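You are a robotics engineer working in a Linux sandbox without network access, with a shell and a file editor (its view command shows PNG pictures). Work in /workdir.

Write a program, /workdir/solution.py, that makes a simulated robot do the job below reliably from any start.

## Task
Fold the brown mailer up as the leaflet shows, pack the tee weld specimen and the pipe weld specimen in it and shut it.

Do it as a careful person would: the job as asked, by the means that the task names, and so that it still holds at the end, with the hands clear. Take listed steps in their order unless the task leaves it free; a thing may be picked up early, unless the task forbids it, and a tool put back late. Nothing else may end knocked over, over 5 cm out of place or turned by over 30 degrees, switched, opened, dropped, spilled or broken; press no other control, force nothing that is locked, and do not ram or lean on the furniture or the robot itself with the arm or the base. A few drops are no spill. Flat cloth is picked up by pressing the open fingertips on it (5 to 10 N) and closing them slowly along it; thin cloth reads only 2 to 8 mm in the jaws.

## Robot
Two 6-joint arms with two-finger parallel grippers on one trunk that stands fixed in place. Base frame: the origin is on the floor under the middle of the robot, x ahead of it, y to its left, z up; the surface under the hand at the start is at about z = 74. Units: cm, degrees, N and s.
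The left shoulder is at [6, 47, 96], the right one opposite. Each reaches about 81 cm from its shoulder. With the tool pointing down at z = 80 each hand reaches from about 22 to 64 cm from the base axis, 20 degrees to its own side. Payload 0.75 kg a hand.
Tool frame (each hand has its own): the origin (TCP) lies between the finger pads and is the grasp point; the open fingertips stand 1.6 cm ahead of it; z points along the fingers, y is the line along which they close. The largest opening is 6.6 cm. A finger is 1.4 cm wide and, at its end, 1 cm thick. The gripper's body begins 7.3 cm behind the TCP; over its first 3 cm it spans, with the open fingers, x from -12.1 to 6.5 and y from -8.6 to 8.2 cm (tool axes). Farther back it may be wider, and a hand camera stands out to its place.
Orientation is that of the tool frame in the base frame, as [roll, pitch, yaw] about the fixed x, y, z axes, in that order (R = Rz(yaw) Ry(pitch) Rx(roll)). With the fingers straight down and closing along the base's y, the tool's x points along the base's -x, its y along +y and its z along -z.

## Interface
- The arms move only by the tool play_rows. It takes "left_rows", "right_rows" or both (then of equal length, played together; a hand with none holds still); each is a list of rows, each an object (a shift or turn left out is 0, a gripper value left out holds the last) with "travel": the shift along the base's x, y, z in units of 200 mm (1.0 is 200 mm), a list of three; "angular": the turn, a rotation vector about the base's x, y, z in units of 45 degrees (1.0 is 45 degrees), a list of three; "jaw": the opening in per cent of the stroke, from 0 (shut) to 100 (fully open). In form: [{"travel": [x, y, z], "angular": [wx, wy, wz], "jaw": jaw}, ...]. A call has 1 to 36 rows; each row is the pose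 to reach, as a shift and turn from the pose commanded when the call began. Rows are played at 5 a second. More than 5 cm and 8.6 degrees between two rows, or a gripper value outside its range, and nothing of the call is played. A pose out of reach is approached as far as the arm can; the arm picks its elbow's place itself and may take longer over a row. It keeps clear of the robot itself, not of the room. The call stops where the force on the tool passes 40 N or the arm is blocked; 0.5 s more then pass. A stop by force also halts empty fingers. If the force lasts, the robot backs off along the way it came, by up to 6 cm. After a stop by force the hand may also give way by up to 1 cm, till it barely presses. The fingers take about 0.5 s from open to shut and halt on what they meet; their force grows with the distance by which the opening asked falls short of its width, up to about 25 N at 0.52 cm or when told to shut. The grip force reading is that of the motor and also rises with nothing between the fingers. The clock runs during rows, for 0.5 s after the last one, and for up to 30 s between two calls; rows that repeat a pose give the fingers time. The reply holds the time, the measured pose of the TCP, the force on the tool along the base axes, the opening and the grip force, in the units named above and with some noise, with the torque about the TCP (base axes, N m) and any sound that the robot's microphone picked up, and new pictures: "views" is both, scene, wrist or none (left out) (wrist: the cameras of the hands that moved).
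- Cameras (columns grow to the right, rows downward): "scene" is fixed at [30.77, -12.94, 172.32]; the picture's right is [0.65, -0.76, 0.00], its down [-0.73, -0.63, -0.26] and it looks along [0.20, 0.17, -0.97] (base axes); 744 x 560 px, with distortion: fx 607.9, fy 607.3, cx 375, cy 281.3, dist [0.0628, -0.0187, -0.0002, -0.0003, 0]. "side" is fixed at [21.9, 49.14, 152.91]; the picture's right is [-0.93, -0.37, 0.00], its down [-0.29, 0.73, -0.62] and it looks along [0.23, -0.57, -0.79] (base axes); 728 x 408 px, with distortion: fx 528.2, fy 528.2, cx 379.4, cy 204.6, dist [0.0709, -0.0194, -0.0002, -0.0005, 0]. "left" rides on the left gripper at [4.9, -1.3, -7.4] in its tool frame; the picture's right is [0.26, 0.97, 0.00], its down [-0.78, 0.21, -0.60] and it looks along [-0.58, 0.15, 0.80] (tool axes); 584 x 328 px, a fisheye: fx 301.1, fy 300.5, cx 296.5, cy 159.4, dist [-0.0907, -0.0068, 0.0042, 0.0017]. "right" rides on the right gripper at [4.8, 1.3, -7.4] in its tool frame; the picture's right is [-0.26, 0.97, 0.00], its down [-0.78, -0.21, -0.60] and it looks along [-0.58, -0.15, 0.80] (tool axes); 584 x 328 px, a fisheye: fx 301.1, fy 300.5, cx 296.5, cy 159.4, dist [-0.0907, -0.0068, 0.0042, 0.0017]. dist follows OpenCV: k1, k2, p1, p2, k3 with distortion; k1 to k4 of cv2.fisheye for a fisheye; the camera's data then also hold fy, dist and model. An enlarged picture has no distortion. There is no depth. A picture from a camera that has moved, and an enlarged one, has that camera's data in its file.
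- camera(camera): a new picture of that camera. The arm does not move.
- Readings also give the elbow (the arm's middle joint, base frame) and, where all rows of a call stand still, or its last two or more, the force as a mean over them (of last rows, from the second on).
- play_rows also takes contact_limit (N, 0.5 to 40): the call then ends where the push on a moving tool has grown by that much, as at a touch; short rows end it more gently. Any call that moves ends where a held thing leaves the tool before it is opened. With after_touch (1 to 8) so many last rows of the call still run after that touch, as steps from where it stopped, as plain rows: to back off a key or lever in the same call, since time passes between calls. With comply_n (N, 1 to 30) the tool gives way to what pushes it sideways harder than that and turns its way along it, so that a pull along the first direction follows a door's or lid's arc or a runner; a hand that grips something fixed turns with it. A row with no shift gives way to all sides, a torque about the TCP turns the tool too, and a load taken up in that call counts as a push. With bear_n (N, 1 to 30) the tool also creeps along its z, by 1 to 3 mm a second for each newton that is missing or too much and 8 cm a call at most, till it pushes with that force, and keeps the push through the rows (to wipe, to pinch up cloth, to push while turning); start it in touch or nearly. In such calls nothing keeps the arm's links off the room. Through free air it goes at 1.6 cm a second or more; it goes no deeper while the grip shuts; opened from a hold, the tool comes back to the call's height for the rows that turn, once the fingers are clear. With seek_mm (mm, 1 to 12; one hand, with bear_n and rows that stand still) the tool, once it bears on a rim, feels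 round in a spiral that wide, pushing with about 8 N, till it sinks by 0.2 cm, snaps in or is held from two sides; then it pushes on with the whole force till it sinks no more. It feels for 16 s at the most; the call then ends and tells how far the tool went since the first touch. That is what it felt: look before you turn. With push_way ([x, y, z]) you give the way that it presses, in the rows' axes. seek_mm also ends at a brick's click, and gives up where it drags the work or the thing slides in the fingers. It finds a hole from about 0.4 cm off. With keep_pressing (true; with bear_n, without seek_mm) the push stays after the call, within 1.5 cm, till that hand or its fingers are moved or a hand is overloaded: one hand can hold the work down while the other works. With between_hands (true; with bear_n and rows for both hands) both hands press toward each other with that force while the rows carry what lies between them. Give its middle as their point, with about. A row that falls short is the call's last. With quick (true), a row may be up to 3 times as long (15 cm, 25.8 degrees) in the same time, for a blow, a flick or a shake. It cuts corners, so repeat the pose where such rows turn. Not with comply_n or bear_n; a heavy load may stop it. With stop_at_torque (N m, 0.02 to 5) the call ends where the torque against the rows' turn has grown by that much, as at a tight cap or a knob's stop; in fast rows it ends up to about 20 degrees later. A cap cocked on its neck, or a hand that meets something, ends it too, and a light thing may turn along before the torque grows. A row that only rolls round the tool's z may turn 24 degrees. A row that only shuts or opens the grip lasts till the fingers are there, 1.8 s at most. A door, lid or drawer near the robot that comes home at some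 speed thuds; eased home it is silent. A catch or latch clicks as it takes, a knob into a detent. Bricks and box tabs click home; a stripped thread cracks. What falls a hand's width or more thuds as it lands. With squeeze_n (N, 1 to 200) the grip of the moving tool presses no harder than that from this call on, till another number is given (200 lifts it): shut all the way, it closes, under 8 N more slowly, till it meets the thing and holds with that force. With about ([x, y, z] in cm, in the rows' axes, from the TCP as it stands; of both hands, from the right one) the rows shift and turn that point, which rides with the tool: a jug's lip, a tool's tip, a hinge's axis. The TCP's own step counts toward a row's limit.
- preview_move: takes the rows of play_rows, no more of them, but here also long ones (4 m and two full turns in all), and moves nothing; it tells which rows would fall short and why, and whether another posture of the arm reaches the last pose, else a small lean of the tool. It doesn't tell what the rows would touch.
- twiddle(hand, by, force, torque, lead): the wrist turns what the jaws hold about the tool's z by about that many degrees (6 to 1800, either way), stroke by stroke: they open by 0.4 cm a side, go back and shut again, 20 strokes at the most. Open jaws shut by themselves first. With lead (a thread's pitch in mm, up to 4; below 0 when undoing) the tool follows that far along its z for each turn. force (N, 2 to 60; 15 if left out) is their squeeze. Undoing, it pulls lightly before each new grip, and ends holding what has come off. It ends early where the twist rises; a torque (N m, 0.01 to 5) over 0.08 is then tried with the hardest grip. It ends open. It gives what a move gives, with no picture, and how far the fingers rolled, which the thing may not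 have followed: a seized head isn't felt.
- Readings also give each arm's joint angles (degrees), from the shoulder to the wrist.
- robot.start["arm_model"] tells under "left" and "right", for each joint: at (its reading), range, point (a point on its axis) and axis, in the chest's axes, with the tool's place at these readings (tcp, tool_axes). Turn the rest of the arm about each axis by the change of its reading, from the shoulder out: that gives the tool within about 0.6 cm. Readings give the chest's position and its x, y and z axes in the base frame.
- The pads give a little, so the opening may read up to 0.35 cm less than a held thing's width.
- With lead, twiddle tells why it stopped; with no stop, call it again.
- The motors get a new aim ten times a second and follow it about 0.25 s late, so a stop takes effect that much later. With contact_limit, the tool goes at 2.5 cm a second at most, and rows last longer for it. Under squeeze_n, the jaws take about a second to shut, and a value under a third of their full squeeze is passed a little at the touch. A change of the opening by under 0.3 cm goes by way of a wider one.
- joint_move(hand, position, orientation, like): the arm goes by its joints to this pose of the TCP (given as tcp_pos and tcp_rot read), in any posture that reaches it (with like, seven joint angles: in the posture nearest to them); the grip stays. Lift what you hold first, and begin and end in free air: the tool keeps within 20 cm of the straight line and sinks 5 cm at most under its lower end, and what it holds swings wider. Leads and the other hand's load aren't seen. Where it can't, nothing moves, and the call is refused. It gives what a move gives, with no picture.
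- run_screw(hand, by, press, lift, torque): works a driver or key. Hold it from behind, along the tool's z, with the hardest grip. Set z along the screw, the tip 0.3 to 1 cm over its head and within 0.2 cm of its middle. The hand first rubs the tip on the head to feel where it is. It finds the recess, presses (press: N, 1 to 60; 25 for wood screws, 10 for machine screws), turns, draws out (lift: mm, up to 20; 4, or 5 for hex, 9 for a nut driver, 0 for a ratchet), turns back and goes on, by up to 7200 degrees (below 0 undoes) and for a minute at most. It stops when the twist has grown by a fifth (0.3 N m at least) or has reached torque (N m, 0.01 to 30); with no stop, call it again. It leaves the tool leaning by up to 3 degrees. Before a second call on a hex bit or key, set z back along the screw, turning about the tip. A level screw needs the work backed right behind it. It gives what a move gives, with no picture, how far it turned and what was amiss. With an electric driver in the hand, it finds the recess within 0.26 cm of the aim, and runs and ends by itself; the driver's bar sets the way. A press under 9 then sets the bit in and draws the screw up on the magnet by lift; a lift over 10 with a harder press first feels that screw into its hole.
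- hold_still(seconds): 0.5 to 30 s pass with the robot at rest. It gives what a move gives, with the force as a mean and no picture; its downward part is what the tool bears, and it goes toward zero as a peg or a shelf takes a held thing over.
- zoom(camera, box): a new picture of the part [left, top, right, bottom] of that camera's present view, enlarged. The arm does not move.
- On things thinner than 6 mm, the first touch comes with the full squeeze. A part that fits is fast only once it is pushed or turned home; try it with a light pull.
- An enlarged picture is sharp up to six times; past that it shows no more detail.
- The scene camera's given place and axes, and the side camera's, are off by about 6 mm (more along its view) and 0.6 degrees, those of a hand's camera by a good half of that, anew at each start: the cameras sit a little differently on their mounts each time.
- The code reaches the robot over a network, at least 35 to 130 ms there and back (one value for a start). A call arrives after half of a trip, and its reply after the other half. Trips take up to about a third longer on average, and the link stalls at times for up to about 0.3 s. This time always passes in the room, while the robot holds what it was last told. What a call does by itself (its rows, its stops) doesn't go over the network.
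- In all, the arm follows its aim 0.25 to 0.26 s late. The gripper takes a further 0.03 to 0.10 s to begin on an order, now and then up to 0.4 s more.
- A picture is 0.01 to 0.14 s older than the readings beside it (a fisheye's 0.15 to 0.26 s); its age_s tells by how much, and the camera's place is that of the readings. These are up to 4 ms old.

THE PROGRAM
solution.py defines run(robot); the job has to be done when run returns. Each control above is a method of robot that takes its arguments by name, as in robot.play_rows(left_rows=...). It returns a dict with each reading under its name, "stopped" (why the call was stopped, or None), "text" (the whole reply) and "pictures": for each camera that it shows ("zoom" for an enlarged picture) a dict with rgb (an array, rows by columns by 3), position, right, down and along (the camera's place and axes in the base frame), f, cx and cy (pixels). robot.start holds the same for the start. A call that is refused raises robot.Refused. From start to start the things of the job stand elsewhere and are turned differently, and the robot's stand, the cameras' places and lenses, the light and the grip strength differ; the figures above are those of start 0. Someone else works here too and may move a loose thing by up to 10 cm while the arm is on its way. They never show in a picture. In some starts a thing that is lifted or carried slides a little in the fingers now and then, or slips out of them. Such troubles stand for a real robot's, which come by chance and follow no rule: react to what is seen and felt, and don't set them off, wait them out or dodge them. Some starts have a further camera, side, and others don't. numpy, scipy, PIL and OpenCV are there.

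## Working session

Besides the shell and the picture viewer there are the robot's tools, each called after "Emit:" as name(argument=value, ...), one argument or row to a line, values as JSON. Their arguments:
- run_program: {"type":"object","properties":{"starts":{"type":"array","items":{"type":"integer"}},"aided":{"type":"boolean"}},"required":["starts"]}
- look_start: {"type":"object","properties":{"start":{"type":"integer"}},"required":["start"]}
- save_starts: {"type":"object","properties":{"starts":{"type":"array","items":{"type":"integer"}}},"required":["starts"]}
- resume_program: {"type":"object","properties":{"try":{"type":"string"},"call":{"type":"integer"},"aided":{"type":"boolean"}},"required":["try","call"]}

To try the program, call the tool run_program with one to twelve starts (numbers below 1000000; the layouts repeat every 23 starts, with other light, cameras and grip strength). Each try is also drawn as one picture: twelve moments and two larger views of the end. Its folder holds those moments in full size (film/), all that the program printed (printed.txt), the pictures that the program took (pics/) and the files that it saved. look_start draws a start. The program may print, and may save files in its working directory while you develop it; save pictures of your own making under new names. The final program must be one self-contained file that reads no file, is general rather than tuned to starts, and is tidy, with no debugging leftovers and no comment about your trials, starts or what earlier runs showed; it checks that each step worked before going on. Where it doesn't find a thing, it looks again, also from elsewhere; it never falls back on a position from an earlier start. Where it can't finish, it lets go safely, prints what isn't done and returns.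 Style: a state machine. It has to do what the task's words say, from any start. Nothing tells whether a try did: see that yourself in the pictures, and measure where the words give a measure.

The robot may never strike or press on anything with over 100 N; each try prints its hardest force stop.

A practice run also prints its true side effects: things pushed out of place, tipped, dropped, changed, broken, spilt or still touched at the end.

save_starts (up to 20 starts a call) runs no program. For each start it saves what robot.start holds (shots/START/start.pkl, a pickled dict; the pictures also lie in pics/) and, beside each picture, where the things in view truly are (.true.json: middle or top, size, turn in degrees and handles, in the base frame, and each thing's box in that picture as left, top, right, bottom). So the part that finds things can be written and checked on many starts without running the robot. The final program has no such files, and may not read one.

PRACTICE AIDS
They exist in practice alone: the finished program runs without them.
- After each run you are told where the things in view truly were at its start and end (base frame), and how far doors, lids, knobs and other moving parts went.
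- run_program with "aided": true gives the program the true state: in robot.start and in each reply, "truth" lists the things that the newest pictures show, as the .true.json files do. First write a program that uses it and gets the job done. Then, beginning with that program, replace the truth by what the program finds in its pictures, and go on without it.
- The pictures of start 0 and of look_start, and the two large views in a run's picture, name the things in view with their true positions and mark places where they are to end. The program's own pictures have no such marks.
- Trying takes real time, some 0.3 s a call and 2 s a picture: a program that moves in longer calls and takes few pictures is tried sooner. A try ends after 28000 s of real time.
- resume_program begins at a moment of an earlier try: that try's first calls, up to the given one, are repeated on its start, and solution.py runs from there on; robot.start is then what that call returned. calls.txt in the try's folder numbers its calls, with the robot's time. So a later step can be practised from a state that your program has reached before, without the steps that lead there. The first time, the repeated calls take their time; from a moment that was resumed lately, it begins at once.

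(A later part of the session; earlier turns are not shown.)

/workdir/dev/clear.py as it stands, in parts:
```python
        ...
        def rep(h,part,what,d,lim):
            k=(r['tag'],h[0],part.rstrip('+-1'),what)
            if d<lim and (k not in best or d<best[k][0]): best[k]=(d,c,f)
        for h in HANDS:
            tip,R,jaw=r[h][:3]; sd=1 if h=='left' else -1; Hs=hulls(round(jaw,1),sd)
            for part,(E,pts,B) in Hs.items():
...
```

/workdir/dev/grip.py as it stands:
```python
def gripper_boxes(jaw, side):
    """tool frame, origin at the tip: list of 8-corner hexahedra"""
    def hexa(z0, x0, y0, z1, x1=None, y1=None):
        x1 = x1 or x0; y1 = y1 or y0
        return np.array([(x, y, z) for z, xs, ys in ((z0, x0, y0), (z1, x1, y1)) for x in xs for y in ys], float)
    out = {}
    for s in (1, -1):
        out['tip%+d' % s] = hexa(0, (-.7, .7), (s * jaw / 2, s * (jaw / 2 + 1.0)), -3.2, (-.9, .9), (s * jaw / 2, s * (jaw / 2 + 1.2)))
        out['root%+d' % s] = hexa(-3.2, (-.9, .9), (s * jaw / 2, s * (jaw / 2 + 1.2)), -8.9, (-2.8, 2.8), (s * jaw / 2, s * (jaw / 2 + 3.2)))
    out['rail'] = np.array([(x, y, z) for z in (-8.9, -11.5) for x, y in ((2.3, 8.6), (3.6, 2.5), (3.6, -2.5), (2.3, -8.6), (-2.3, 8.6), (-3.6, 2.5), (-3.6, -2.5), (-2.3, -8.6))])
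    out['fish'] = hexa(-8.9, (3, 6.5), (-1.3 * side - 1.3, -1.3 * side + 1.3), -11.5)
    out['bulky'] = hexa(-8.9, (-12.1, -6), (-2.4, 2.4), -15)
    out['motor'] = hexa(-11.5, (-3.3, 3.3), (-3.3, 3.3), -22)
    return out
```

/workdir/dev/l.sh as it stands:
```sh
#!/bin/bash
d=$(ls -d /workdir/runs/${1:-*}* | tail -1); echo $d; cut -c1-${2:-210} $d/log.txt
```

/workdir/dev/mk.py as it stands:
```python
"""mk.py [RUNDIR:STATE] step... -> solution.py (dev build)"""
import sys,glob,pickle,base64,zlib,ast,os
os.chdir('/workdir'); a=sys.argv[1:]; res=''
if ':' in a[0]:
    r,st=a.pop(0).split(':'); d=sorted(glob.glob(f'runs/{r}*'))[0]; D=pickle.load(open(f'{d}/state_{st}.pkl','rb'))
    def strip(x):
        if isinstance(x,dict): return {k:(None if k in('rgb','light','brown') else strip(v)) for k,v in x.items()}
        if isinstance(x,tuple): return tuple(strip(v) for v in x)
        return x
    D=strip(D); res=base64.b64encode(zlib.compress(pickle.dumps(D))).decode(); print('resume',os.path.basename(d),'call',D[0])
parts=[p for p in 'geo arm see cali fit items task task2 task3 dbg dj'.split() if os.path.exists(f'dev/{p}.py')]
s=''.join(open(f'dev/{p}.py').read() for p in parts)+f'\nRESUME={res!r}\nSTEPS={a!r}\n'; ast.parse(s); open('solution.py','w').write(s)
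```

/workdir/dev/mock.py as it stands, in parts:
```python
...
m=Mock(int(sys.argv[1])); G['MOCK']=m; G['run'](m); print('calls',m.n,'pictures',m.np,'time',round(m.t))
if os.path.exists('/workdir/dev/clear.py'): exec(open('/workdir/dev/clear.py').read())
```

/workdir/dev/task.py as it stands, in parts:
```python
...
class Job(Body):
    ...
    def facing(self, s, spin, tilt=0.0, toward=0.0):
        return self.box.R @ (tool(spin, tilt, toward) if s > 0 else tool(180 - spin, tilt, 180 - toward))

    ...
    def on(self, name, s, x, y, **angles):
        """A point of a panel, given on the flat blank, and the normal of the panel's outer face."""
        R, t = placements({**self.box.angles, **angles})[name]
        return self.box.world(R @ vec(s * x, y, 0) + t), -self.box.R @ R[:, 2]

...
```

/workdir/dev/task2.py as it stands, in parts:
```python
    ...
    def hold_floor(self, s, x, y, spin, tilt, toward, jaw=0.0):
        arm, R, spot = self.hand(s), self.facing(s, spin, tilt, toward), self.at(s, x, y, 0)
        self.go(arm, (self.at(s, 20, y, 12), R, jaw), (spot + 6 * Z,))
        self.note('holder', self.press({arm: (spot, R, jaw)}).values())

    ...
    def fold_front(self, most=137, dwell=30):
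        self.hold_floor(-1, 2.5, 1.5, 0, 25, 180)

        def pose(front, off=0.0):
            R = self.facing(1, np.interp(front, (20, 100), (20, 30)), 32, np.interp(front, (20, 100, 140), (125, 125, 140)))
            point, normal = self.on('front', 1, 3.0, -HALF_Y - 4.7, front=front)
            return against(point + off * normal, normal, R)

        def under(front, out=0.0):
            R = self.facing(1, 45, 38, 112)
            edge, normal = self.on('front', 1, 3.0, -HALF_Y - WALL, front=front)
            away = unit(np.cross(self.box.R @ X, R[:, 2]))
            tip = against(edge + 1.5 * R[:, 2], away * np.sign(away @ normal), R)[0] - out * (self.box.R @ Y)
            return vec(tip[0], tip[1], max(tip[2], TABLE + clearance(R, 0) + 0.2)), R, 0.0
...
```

```bash
cd /workdir; python3 - <<'E'
s=open('/workdir/dev/task2.py').read()
s=s.replace("self.hold_floor(-1, 2.5, 1.5, 0, 25, 180)","self.hold_floor(-1, 0.5, 2.2, 0, 25, 180, 2.0)")
s=s.replace("R = self.facing(1, np.interp(front, (20, 100), (20, 30)), 32, np.interp(front, (20, 100, 140), (125, 125, 140)))","R = self.facing(1, np.interp(front, (70, 110), (55, 10)), np.interp(front, (70, 100), (24, 20)), np.interp(front, (70, 110, 140), (110, 150, 160)))")
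s=s.replace("self.facing(1, 45, 38, 112)","self.facing(1, 70, np.interp(front, (35, 70), (32, 24)), 100)").replace("self.on('front', 1, 3.0,","self.on('front', 1, 3.5,")
open('/workdir/dev/task2.py','w').write(s)
s=open('/workdir/dev/clear.py').read()
s=s.replace("            tip,R,jaw=r[h][:3];","            rep(h,'q5','',r[h][3][4],22); rep(h,'q2lim','',70-r[h][3][1],5); tip,R,jaw=r[h][:3];")
open('/workdir/dev/clear.py','w').write(s)
E
python3 dev/mk.py 021:shift_out "box.angles.update(back=40)" lift_front fold_front; python3 dev/mock.py 14; tail -1 w/mock/log.txt | cut -c1-200
```

```text
resume 021_start14 call 131
calls 171 pictures 6 time 156

lift_front: r.tip/front -0.4#137(1.0); 
fold_front: r.fish/trunk 1.0#154(0.3); l.root/front 0.1#159(1.0); r.tip/front -0.4#160(1.0); 
== done fold_front call 171 t 156.1
```

Emit:
resume_program(
  try="021_start14",
  call=131,
  aided=true,
)

```text
start 14: the program ran to its end; ended at 267 s after 27 calls; force stops 0; side effects: lab box is still touched; picture: runs/026_start14/film.png
truly, at the start (base frame, cm): brown mailer middle [36.5, -0.2, 74.1], turned -88.0 degrees; tee weld specimen middle [54.1, -17.2, 74.8], turned -37.0 degrees; brown mailer inside top [36.9, -0.1, 74.3], turned -88.0 degrees; pipe weld specimen middle [53.1, 17.1, 74.8], turned 166.0 degrees; brown mailer left outer wall middle [36.0, 12.1, 74.1], turned to -0.0 degrees (shut 90.0, open 0.0); brown mailer left wall top middle [35.9, 15.4, 74.1], turned to -0.0 degrees (shut 90.0, open 0.0); brown mailer left back ear middle [44.0, 11.4, 74.1], turned to 0.0 degrees (shut 90.0, open 0.0); brown mailer left inner wall middle [35.8, 18.6, 74.1], turned to -0.0 degrees (shut 90.0, open 0.0); brown mailer left front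 ear middle [28.1, 10.8, 74.1], turned to -0.0 degrees (shut 90.0, open 0.0); brown mailer left lid wing middle [52.2, 10.8, 74.1], turned to 0.0 degrees (shut 90.0, open 0.0); brown mailer back wall middle [44.6, 0.2, 74.1], turned to -0.0 degrees (shut 90.0, open 0.0); brown mailer front wall middle [28.5, -0.5, 74.1], turned to -0.0 degrees (shut 90.0, open 0.0); brown mailer right front ear middle [29.0, -11.7, 74.1], turned to -0.0 degrees (shut 90.0, open 0.0); brown mailer right wall top middle [37.1, -15.7, 74.1], turned to -0.0 degrees (shut 90.0, open 0.0); brown mailer right inner wall middle [37.3, -18.9, 74.1], turned to -0.0 degrees (shut 90.0, open 0.0); brown mailer lid middle [52.6, 0.5, 74.1], turned to -0.0 degrees (shut 90.0, open 0.0)
truly, at the end (base frame, cm): brown mailer middle [39.9, 0.0, 74.1], turned -90.0 degrees; tee weld specimen middle [54.1, -17.2, 74.8], turned -37.0 degrees; brown mailer inside top [40.3, 0.0, 74.3], turned -90.0 degrees; pipe weld specimen middle [53.1, 17.1, 74.8], turned 166.0 degrees; brown mailer back wall middle [47.4, -0.1, 76.0], turned to 39.3 degrees (shut 90.0, open 0.0); brown mailer front wall middle [31.8, 0.0, 74.2], turned to 0.7 degrees (shut 90.0, open 0.0); brown mailer left back ear middle [47.2, 11.2, 76.0], turned to 1.1 degrees (shut 90.0, open 0.0); brown mailer left outer wall middle [39.9, 12.3, 74.2], turned to 0.2 degrees (shut 90.0, open 0.0); brown mailer right front ear middle [31.9, -11.3, 74.2], turned to 0.2 degrees (shut 90.0, open 0.0); brown mailer lid middle [53.5, -0.1, 81.0], turned to -0.3 degrees (shut 90.0, open 0.0); brown mailer right back ear middle [47.2, -11.3, 75.9], turned to 0.0 degrees (shut 90.0, open 0.0); brown mailer left front ear middle [32.0, 11.2, 74.2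], turned to 0.9 degrees (shut 90.0, open 0.0); brown mailer right outer wall middle [39.9, -12.3, 74.2], turned to 0.0 degrees (shut 90.0, open 0.0); brown mailer left wall top middle [39.9, 15.5, 74.2], turned to -0.2 degrees (shut 90.0, open 0.0); brown mailer left lid wing middle [53.5, 10.3, 81.1], turned to 1.2 degrees (shut 90.0, open 0.0); brown mailer right lid wing middle [53.4, -10.4, 81.2], turned to 4.3 degrees (shut 90.0, open 0.0)
truly, parts that move: brown mailer left outer wall turns from 90 (shut) to 0 (open) degrees: -0 at the start, -0 to 0.3 on the way, 0.2 at the end; brown mailer left wall top turns from 90 (shut) to 0 (open) degrees: -0 at the start, -0.2 to -0 on the way, -0.2 at the end; brown mailer left back ear turns from 90 (shut) to 0 (open) degrees: 0 at the start, 0 to 1.3 on the way, 1.1 at the end; brown mailer left inner wall turns from 90 (shut) to 0 (open) degrees: -0 at the start, -0 to 0.2 on the way, 0.2 at the end; brown mailer left front ear turns from 90 (shut) to 0 (open) degrees: -0 at the start, -0 to 1 on the way, 0.9 at the end; brown mailer left lid wing turns from 90 (shut) to 0 (open) degrees: 0 at the start, 0 to 1.3 on the way, 1.2 at the end; brown mailer back wall turns from 90 (shut) to 0 (open) degrees: -0 at the start, -0 to 40.5 on the way, 39.3 at the end; brown mailer front wall turns from 90 (shut) to 0 (open) degrees: -0 at the start, -0 to 1 on the way, 0.7 at the end
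```

```bash
cd /workdir; dev/l.sh
```

```text
/workdir/runs/026_start14
== done box.angles.update_back=40 call 131 t 0
pinch down [(-0.06)] t218 #138 l[-22.76  -3.74  19.04] e[-0.   -0.01  0.04] F[ 4  4 -1] g6.5 r[ 3.92 -8.2   0.33] e[-0.35  0.14  0.54] F[ 0  0 12] g6.5 | (40.0, -0.1, 74.2, -89.0, 0) back=40
pinched t229 #139 r[ 3.9 -8.   0.3] e[-0.37  0.34  0.51] F[-1 -1  9] g5.7 | (39.9, -0.1, 74.2, -89.0, 0) back=40
roll 4 t230 #140 r[ 3.84 -7.5   0.57] e[-0.32  0.42  0.6 ] F[ 4 -3  8] g4.3 | (39.8, 0.0, 74.2, -90.0, 0) back=40
roll 12 t232 #141 r[ 4.06 -7.31  0.75] e[-0.11  0.39  0.26] F[ 2 -1  6] g2.0 | (39.2, -0.2, 74.1, -90.0, 0) back=40 wingR=4
roll 28 t234 #142 r[ 4.29 -7.15  1.4 ] e[ 0.13 -0.08 -0.08] F[  9 -10   3] g0.0 | (38.8, -0.2, 74.1, -91.0, 0) back=40 wingR=4
roll 46 t237 #143 r[ 4.3  -6.18  2.24] e[ 0.13 -0.09 -0.15] F[ 11 -13   6] g0.0 | (38.8, -0.2, 74.1, -91.0, 0) back=40 wingR=4
LOOK #150 (39.7, 0.1, 74.1, -90.0, 0) back=39 wingR=4
== done lift_front call 150 t 246.6
holder [(0.14)] t262 #157 l[-0.53  2.34  0.59] e[0.33 0.14 0.79] F[ 0  0 11] g2.0 r[22.33 -4.05 19.2 ] e[-0.04 -0.04  0.2 ] F[-2  4  0] g6.6 | (39.9, 0.0, 74.1, -90.0, 0) back=39 wingR=4
!! #158 None ["right hand out of reach, approached as far as the arm can: row 24 (row 24: the arm would meet the robot's body; short by 0.4 cm and 0.0 degrees)"]
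^^^
  File "<string>", line 1, in <module>
  File "solution.py", line 928, in fold_front
    self.go(self.right, (self.at(1, 22, -8, 14), start[1], 0), (start[0] + 6 * Z,), (start[0] + 0.4 * Z,))
    ~~~~~~~^^^^^^^^^^^^^^^^^^^^^^^^^^^^^^^^^^^^^^^^^^^^^^^^^^^^^^^^^^^^^^^^^^^^^^^^^^^^^^^^^^^^^^^^^^^^^^^
  File "solution.py", line 432, in go
    return self.move({arm: [tuple(p) + (None,) * (3 - len(p)) for p in path]}, **options)
           ~~~~~~~~~^^^^^^^^^^^^^^^^^^^^^^^^^^^^^^^^^^^^^^^^^^^^^^^^^^^^^^^^^^^^^^^^^^^^^
  File "solution.py", line 398, in move
    return self.play(steps, **options)
           ~~~~~~~~~^^^^^^^^^^^^^^^^^^
  File "solution.py", line 994, in play
    return super().play(steps, **k)
           ~~~~~~~~~~~~^^^^^^^^^^^^
  File "solution.py", line 428, in play
    raise Trouble(reply['stopped'] or 'a pose was out of reach')
<run_path>.Trouble: a pose was out of reach
```

```bash
cd /workdir; wc -l dev/*.py; cat dev/geo.py dev/arm.py
```

```text
  246 dev/arm.py
   56 dev/cal.py
   46 dev/cal2.py
   36 dev/cal3.py
   33 dev/cal4.py
   24 dev/cal5.py
   71 dev/cali.py
   39 dev/clear.py
   23 dev/dbg.py
   86 dev/dj.py
   20 dev/e1.py
   21 dev/e2.py
   20 dev/e3.py
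   25 dev/e4.py
  211 dev/geo.py
   14 dev/grip.py
   15 dev/lay.py
  109 dev/lib0.py
   12 dev/mk.py
   56 dev/mock.py
   17 dev/mont.py
   13 dev/reach.py
  132 dev/see.py
   24 dev/t_cal.py
    9 dev/t_find.py
   15 dev/t_grip.py
   16 dev/t_lag.py
    5 dev/t_look.py
  158 dev/task.py
  134 dev/task2.py
 1686 total
import time
import cv2
import numpy as np
from scipy.optimize import least_squares
from scipy.spatial.transform import Rotation

HANDS = ('left', 'right')
TABLE = 74.0
EYE = np.eye(3)
X, Y, Z = EYE


# ---------------------------------------------------------------- geometry

def vec(*a):
    return np.array(a, float)


def unit(v):
    v = np.asarray(v, float)
    return v / np.linalg.norm(v)


def rot(axis, degrees):
    """Rotation about a unit axis."""
    x, y, z = axis
    K = np.array([[0, -z, y], [z, 0, -x], [-y, x, 0]])
    a = np.radians(degrees)
    return EYE + np.sin(a) * K + (1 - np.cos(a)) * (K @ K)


def rot_of(v):
    return Rotation.from_rotvec(v).as_matrix()


def rotvec(R):
    return Rotation.from_matrix(R).as_rotvec()


def from_euler(angles):
    return Rotation.from_euler('xyz', angles, degrees=True).as_matrix()


def sind(a):
    return np.sin(np.radians(a))


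def cosd(a):
    return np.cos(np.radians(a))


def wrap(a):
    return (a + 180.0) % 360.0 - 180.0


class View:
    """A picture with its camera; the pose (position, axes) may be corrected."""

    def __init__(self, picture):
        self.rgb = picture['rgb']
        self.h, self.w = self.rgb.shape[:2]
        self.position = vec(*picture['position'])
        axes = np.array([picture['right'], picture['down'], picture['along']], float).T
        u, _, vt = np.linalg.svd(axes)
        self.axes = u @ vt
        self.f = vec(picture['f'], picture.get('fy') or picture['f'])
        self.c = vec(picture['cx'], picture['cy'])
        self.fisheye = picture.get('model') == 'fisheye'
        self.dist = picture.get('dist')

    def pixels(self, d):
        """Pixels of points given in the camera's axes."""
        k = self.dist
        if self.fisheye:
            r = np.maximum(np.hypot(d[..., 0], d[..., 1]), 1e-9)
            t = np.minimum(np.arctan2(r, d[..., 2]), 1.7)
            t2 = t * t
            s = t * (1 + t2 * (k[0] + t2 * (k[1] + t2 * (k[2] + t2 * k[3])))) / r
        else:
            s = 1 / np.maximum(d[..., 2], 0.5)
            if k is not None:
                r2 = np.minimum((d[..., 0] ** 2 + d[..., 1] ** 2) * s * s, 1.5)
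                s = s * (1 + r2 * (k[0] + r2 * (k[1] + r2 * k[4])))
        return self.c + self.f * d[..., :2] * s[..., None]

    def project(self, points):
        return self.pixels((np.asarray(points, float) - self.position) @ self.axes)

    def rays(self, pixels):
        """Unit directions, in the base frame, of the rays through pixels."""
        m = (np.asarray(pixels, float) - self.c) / self.f
        rd = np.maximum(np.linalg.norm(m, axis=-1), 1e-9)
        k, r = self.dist, rd
        for _ in range(8 if k is not None else 0):
            r2 = r * r
            last = r2 * (k[2] + r2 * k[3]) if self.fisheye else r2 * k[4]
            r = rd / (1 + r2 * (k[0] + r2 * (k[1] + last)))
        t = r if self.fisheye else np.arctan(r)
        d = np.concatenate([m * (np.sin(t) / rd)[..., None], np.cos(t)[..., None]], -1)
        return d @ self.axes.T

    def on_plane(self, pixels, z):
        d = self.rays(pixels)
        return self.position + d * ((z - self.position[2]) / np.minimum(d[..., 2], -1e-3))[..., None]

    def inside(self, pixels, margin=0):
        return ((pixels[..., 0] >= margin) & (pixels[..., 0] <= self.w - 1 - margin)
                & (pixels[..., 1] >= margin) & (pixels[..., 1] <= self.h - 1 - margin))


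def sample(image, pixels):
    p = np.asarray(pixels, np.float32)
    flat = p.reshape(-1, p.shape[-2], 2) if p.ndim > 2 else p[None]
    out = cv2.remap(image, flat[..., 0], flat[..., 1], cv2.INTER_LINEAR, borderMode=cv2.BORDER_REPLICATE)
    return out.reshape(p.shape[:-1] + image.shape[2:])


# ---------------------------------------------------------------- the mailer's blank
# Box frame: origin on the table under the floor's middle, x along the floor's long side, y toward the lid.

CARD = 0.15
HALF_X, HALF_Y, WALL, LID = 9.34, 5.14, 5.9, 9.96
EAR_X, WING_X = 9.0, 8.21
SIDES = (('R', 1), ('L', -1))


def make_panels():
    """name -> (parent, hinge point, hinge axis, outline); a positive angle folds up and inward."""
    def both(half):
        return half + [(-x, y) for x, y in half[::-1]]

    def arc(cx, cy, r, a0, a1, n):
        return [(cx + r * cosd(a), cy + r * sind(a)) for a in np.linspace(a0, a1, n)]

    panels = {
        'floor': (None, None, None, both([(9.34, -5.14), (9.34, 5.14)])),
        'front': ('floor', (0, -5.14), -X, [(-9.0, -5.14), (-9.0, -11.0)] + arc(0, -11.0, 1.1, 180, 0, 5)
                  + [(9.0, -11.0), (9.0, -5.14)]),
        'back': ('floor', (0, 5.14), X, both([(9.0, 5.14), (9.0, 11.04)])),
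        'lid': ('back', (0, 11.04), X, both([(8.21, 11.04), (8.21, 21.0)])),
        'tuck': ('lid', (0, 21.0), X, both([(7.74, 21.0)] + arc(5.54, 23.97, 2.2, 0, 90, 4))),
    }
    ear = [(9.0, 5.47), (13.3, 5.47), (13.72, 5.9), (13.72, 9.22), (11.25, 10.66), (9.0, 10.83)]
    wing = [(8.21, 11.33), (9.05, 11.43), (9.87, 11.78), (10.5, 12.2), (11.6, 13.25), (12.42, 14.3),
            (13.15, 15.52), (13.15, 18.48), (8.21, 20.33)]
    inner = [(15.89, -4.83), (21.6, -4.53), (21.6, -1.0), (21.9, -0.75), (21.9, 0.75), (21.6, 1.0),
             (21.6, 4.53), (15.89, 4.83)]
    for name, s in SIDES:
        def side(parent, x, outline, flip=1):
            return parent, (s * x, 0), -s * Y, [(s * a, flip * b) for a, b in outline][::s * flip]
        panels['fear' + name] = side('front', 9.0, ear, -1)
        panels['bear' + name] = side('back', 9.0, ear)
        panels['wing' + name] = side('lid', 8.21, wing)
        panels['outer' + name] = side('floor', 9.34, [(9.34, -5.28), (15.23, -5.28), (15.23, 5.28), (9.34, 5.28)])
        panels['top' + name] = side('outer' + name, 15.23, [(15.23, -4.87), (15.89, -4.87), (15.89, 4.87), (15.23, 4.87)])
        panels['inner' + name] = side('top' + name, 15.89, inner)
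    return panels


PANELS = make_panels()
NAMES = list(PANELS)
MID = 0.09


def placements(angles):
    """name -> (R, t) that take a panel's flat coordinates to the box frame."""
    out = {}
    for name, (parent, point, axis, _) in PANELS.items():
        if parent is None:
            out[name] = (EYE, vec(0, 0, MID))
            continue
        Rp, tp = out[parent]
        R = rot(axis, angles.get(name, 0.0))
        p = vec(*point, 0)
        out[name] = (Rp @ R, tp + Rp @ (p - R @ p))
    return out


def edge_points(outline, spacing):
    """Points along an outline with their outward normals."""
    points, normals = [], []
    poly = np.array(outline, float)
    for a, b in zip(poly, np.roll(poly, -1, 0)):
        length = np.linalg.norm(b - a)
        n = max(1, int(round(length / spacing)))
        d = (b - a) / length
        for f in (np.arange(n) + 0.5) / n:
            points.append([*(a + (b - a) * f), 0])
            normals.append([d[1], -d[0], 0])
    return np.array(points), np.array(normals)


def within(outline, points):
    """Which of the plane's points lie inside an outline."""
    a = np.array(outline, float)
    b = np.roll(a, -1, 0)
    x, y = points[:, :1], points[:, 1:2]
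    crosses = (a[:, 1] > y) != (b[:, 1] > y)
    at = a[:, 0] + (y - a[:, 1]) * (b[:, 0] - a[:, 0]) / np.where(b[:, 1] == a[:, 1], 1e-9, b[:, 1] - a[:, 1])
    return (crosses & (x < at)).sum(1) % 2 == 1


def flat_rim(spacing):
    """The flat blank's outer edge: points and normals."""
    parts = [edge_points(p[3], spacing) for p in PANELS.values()]
    points, normals = (np.concatenate(a) for a in zip(*parts))
    free = np.ones(len(points), bool)
    for panel in PANELS.values():
        for d in (0.1, 0.5, 0.9):
            free &= ~within(panel[3], points + d * normals)
    return points[free], normals[free]


# ---------------------------------------------------------------- arms
# A hand's pose is (tip, R): the point between the fingers' ends and the tool's axes, both as they truly are.

JOINTS = [0, 1, 3, 4, 5, 6]
HOME = vec(55, 20, 75, 0, 85, 55)
TIP = 1.6
STROKE = 6.6
DOWN = np.diag([-1.0, 1.0, -1.0])


class Trouble(Exception):
    """A step could not be carried out as planned."""


class Arm:
    """Kinematics of one arm, with the errors of its readings and of its servos."""

    def __init__(self, name, start):
        self.name = name
        self.side = 1 if name == 'left' else -1
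        model = start['arm_model'][name]
        origin, axes = vec(*start['chest position']), np.array(start['chest axes'], float).T
        self.axes = np.array([unit(axes @ model['axis'][j]) for j in JOINTS])
        self.points = np.array([origin + axes @ model['point'][j] for j in JOINTS])
        self.q0 = vec(*model['at'])[JOINTS]
        self.low, self.high = np.array(model['range'], float)[JOINTS].T
        u, _, vt = np.linalg.svd(axes @ np.array(model['tool_axes'], float).T)
        self.R0 = u @ vt
        self.tip0 = origin + axes @ model['tcp'] + TIP * self.R0[:, 2]
        self.offset = np.zeros(6)                   # true minus read joint angles
        self.mount = np.zeros(6)                    # error of the hand camera's place, tool axes
        self.lift = 0.0                             # error of the tip's height, as felt on the table
        self.way = np.zeros(6)                      # the way each joint last turned
        self.trim = np.zeros(6)                     # what the servo model leaves over, here and now
        self.jaw = STROKE
        self.take(start)
        self.order = self.read
        self.rest_here()

    def take(self, reply):
        R = from_euler(reply[self.name + '_tcp_rot'])
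        self.read = (vec(*reply[self.name + '_tcp_pos']) + TIP * R[:, 2], R)
        self.q = vec(*reply[self.name + '_joint angles'])[JOINTS]
        self.gap = reply[self.name + '_finger_gap']

    def rest_here(self):
        self.aim_q = self.q + self.offset
        self.aim = self.pose()

    def chain(self, q):
        """Tip, tool axes, and each joint's axis and a point on it."""
        R, t = EYE, np.zeros(3)
        axes, points = np.empty((6, 3)), np.empty((6, 3))
        for j in range(6):
            axes[j], points[j] = R @ self.axes[j], R @ self.points[j] + t
            R = R @ rot(self.axes[j], q[j] - self.q0[j])
            t = points[j] - R @ self.points[j]
        return R @ self.tip0 + t, R @ self.R0, axes, points

    def correction(self, q, offset):
        """The rigid move (R, t) that takes a read place of the hand to the true one."""
        p0, R0 = self.chain(q)[:2]
        p1, R1 = self.chain(q + offset)[:2]
        D = R1 @ R0.T
        return D, p1 - D @ p0

    def pose(self):
        D, t = self.correction(self.q, self.offset)
        return D @ self.read[0] + t + self.lift * Z, D @ self.read[1]

    def solve(self, tip, R, seed=None, margin=1.0):
        """True joint angles for a pose, or None where it is out of reach."""
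        q = (self.aim_q if seed is None else seed).copy()
        for _ in range(40):
            p, Rq, axes, points = self.chain(q)
            error = np.r_[tip - self.lift * Z - p, 15 * rotvec(R @ Rq.T)]
            if np.abs(error).max() < 0.003:
                q[5] = q[5] if seed is not HOME else wrap(q[5])
                read = q - self.offset
                ok = np.all(read > self.low + margin) and np.all(read < self.high - margin) and read[2] > 20
                return q if ok else None
            J = np.r_[np.cross(axes, p - points).T, 15 * axes.T]
            step = np.degrees(np.linalg.solve(J.T @ J + 0.05 * np.eye(6), J.T @ error))
            q += step * min(1, 20 / np.abs(step).max())
        return None

    def weight(self, q):
        """Rough torque of the arm's own weight about each joint, N m."""
        p, R, axes, points = self.chain(q)
        masses = ((0.8, (points[1] + points[2]) / 2, 1), (0.45, (points[2] + points[3]) / 2, 2),
                  (0.4, (points[3] + points[4]) / 2, 3), (0.7, p + R @ vec(-1, 0, -11.6), 5))
        torque = np.zeros(6)
        for m, centre, last in masses:
            n = last + 1
            torque[:n] += (axes[:n] * np.cross(centre - points[:n], -0.098 * m * Z)).sum(1)
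        return torque

    def order_for(self, q, way):
        """The pose to command so that the joints truly come to rest at q."""
        load = self.weight(q)
        sag = vec(0, 0.43, 0, 0, 0, 0) + vec(0, 0.09, 0.17, 0.15, 0.3, 0) * load
        friction = vec(0.1, 0.03, 0, 0.05, 0.1, 0.12) + vec(0, 0.1, 0.11, 0.2, 0.2, 0) * np.abs(load)
        return self.chain(q - self.offset - sag + friction * way + self.trim)[:2]

    def error(self):
        return self.pose()[0] - self.aim[0]

    def unfold(self, tip, R, jaw):
        """A waypoint as numbers to interpolate: tip, lean, spin (counted within the wrist's range) and jaw."""
        axis = np.cross(-Z, R[:, 2])
        lean = axis / max(np.linalg.norm(axis), 1e-9) * np.arccos(np.clip(-R[2, 2], -1, 1))
        overhang = -(rot_of(-lean) @ R)[:, 0]
        middle = -45 * self.side
        spin = middle + wrap(np.degrees(np.arctan2(overhang[1], overhang[0])) - middle)
        return np.r_[tip, np.degrees(lean), spin, jaw]


def waypoint(v):
    return v[:3], rot_of(np.radians(v[3:6])) @ rot(Z, v[6]) @ DOWN, v[7]


class Body:
    """Both arms and the cameras."""

    def __init__(self, robot):
        self.robot = robot
        self.reply = robot.start
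        self.arms = {h: Arm(h, robot.start) for h in HANDS}
        self.left, self.right = self.arms['left'], self.arms['right']

    def take(self, reply):
        self.reply = reply
        for arm in self.arms.values():
            arm.take(reply)
        return reply

    def jump(self, arm, tip, R):
        """Go by the joints to a pose in free air; this also fixes the commanded pose anew."""
        q = arm.solve(tip, R, HOME)
        if q is None:
            raise Trouble('the %s hand cannot reach its place' % arm.name)
        arm.trim[:] = 0
        arm.way = np.sign(q - arm.aim_q)
        p, Ro = arm.order_for(q, arm.way)
        self.take(self.robot.joint_move(
            hand=arm.name, position=(p - TIP * Ro[:, 2]).tolist(), like=np.insert(q, 2, 0).tolist(),
            orientation=Rotation.from_matrix(Ro).as_euler('xyz', degrees=True).tolist()))
        arm.order, arm.aim, arm.aim_q = (p, Ro), (tip, R), q
        if self.reply['stopped']:
            arm.order = arm.read
            arm.rest_here()
            raise Trouble('the %s arm was stopped on its way' % arm.name)

    def move(self, paths, speed=15.0, hold=0, **options):
        """Lead hands through waypoints (tip, R, jaw); None keeps the last value. paths: arm -> waypoints."""
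        keys = {}
        for arm, path in paths.items():
            keys[arm] = [(*arm.aim, arm.jaw)]
            for point in path:
                keys[arm].append(tuple(old if new is None else new for new, old in zip(point, keys[arm][-1])))
        legs = max(len(k) for k in keys.values())
        poses = {arm: [] for arm in keys}
        for i in range(1, legs):
            ends = {arm: [arm.unfold(*k[min(j, len(k) - 1)]) for j in (i - 1, i)] for arm, k in keys.items()}
            need = 1
            for a, b in ends.values():
                d = b - a
                need = max(need, np.linalg.norm(d[:3]) / min(speed / 5, 3.2), abs(d[7]) / (speed / 4),
                           np.linalg.norm(d[3:7]) / min(speed / 2, 6.0))
            n = int(np.ceil(need - 1e-6))
            for arm, (a, b) in ends.items():
                poses[arm] += [waypoint(a + (b - a) * (k + 1) / n) for k in range(n)]
        steps = {}
        for arm, row in poses.items():
            if np.linalg.norm(row[-1][0] - arm.aim[0]) > 12:
                arm.trim[:] = 0
            q, way, turned, steps[arm] = arm.aim_q, arm.way, arm.aim_q, []
            for tip, R, jaw in row + row[-1:] * hold:
                q = arm.solve(tip, R, q)
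                if q is None:
                    raise Trouble('the %s hand cannot reach %s' % (arm.name, np.round(tip, 1)))
                moved = np.abs(q - turned) > 0.05
                way, turned = np.where(moved, np.sign(q - turned), way), np.where(moved, q, turned)
                steps[arm].append((arm.order_for(q, way), jaw, (tip, R), q, way))
        return self.play(steps, **options)

    def creep(self, arm, shift, rows):
        """Shifts a hand slowly and evenly, taking up the joints' friction on the way."""
        (tip, R), q0, way0 = arm.aim, arm.aim_q, arm.way
        q = arm.solve(tip + shift, R)
        if q is None:
            raise Trouble('the %s hand cannot reach %s' % (arm.name, np.round(tip + shift, 1)))
        way = np.where(np.abs(q - q0) > 0.05, np.sign(q - q0), way0)
        return self.play({arm: [(arm.order_for(q0 + f * (q - q0), way0 + f * (way - way0)), arm.jaw,
                                 (tip + f * shift, R), q0 + f * (q - q0), way) for f in np.linspace(0, 1, rows + 1)[1:]]})

    def play(self, steps, **options):
        count = len(next(iter(steps.values())))
        size = int(np.ceil(count / np.ceil(count / 36)))
        for i in range(0, count, size):
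            rows = {}
            for arm, part in steps.items():
                p0, R0 = arm.order
                rows[arm.name + '_rows'] = [
                    dict(travel=((p - TIP * R[:, 2] - p0 + TIP * R0[:, 2]) / 20).tolist(),
                         angular=(np.degrees(rotvec(R @ R0.T)) / 45).tolist(),
                         jaw=float(np.clip(100 * jaw / STROKE, 0, 100))) for (p, R), jaw, *_ in part[i:i + size]]
            reply = self.take(self.robot.play_rows(**rows, **options))
            for arm, part in steps.items():
                arm.order, arm.jaw, arm.aim, arm.aim_q, arm.way = part[i:i + size][-1]
            if reply['stopped'] or 'out of reach' in reply['text']:
                for arm in steps:
                    arm.rest_here()
                    arm.order = arm.read if reply['stopped'] else arm.order_for(arm.aim_q, arm.way)
                raise Trouble(reply['stopped'] or 'a pose was out of reach')
        return self.reply

    def go(self, arm, *path, **options):
        return self.move({arm: [tuple(p) + (None,) * (3 - len(p)) for p in path]}, **options)

    def settle(self, *arms, within=0.12):
        """In free air, corrects what the servos fall short of their aim."""
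        self.wait()
        for _ in range(3):
            steps = {}
            for arm in arms:
                q = arm.solve(*arm.pose(), margin=-5)
                if q is None or np.linalg.norm(arm.error()) < within:
                    continue
                short = np.clip(arm.aim_q - q, -0.7, 0.7)
                short[np.abs(short) < 0.06] = 0
                arm.trim += 0.8 * short
                way = np.where(short != 0, np.sign(short), arm.way)
                steps[arm] = [(arm.order_for(arm.aim_q, way), arm.jaw, arm.aim, arm.aim_q, way)] * 3
            if not steps:
                break
            self.play(steps)

    def wait(self, seconds=0.5):
        self.take(self.robot.hold_still(seconds=seconds))

    def picture(self, camera):
        self.seen = self.robot.camera(camera=camera)
        return self.seen['pictures'][camera]
```

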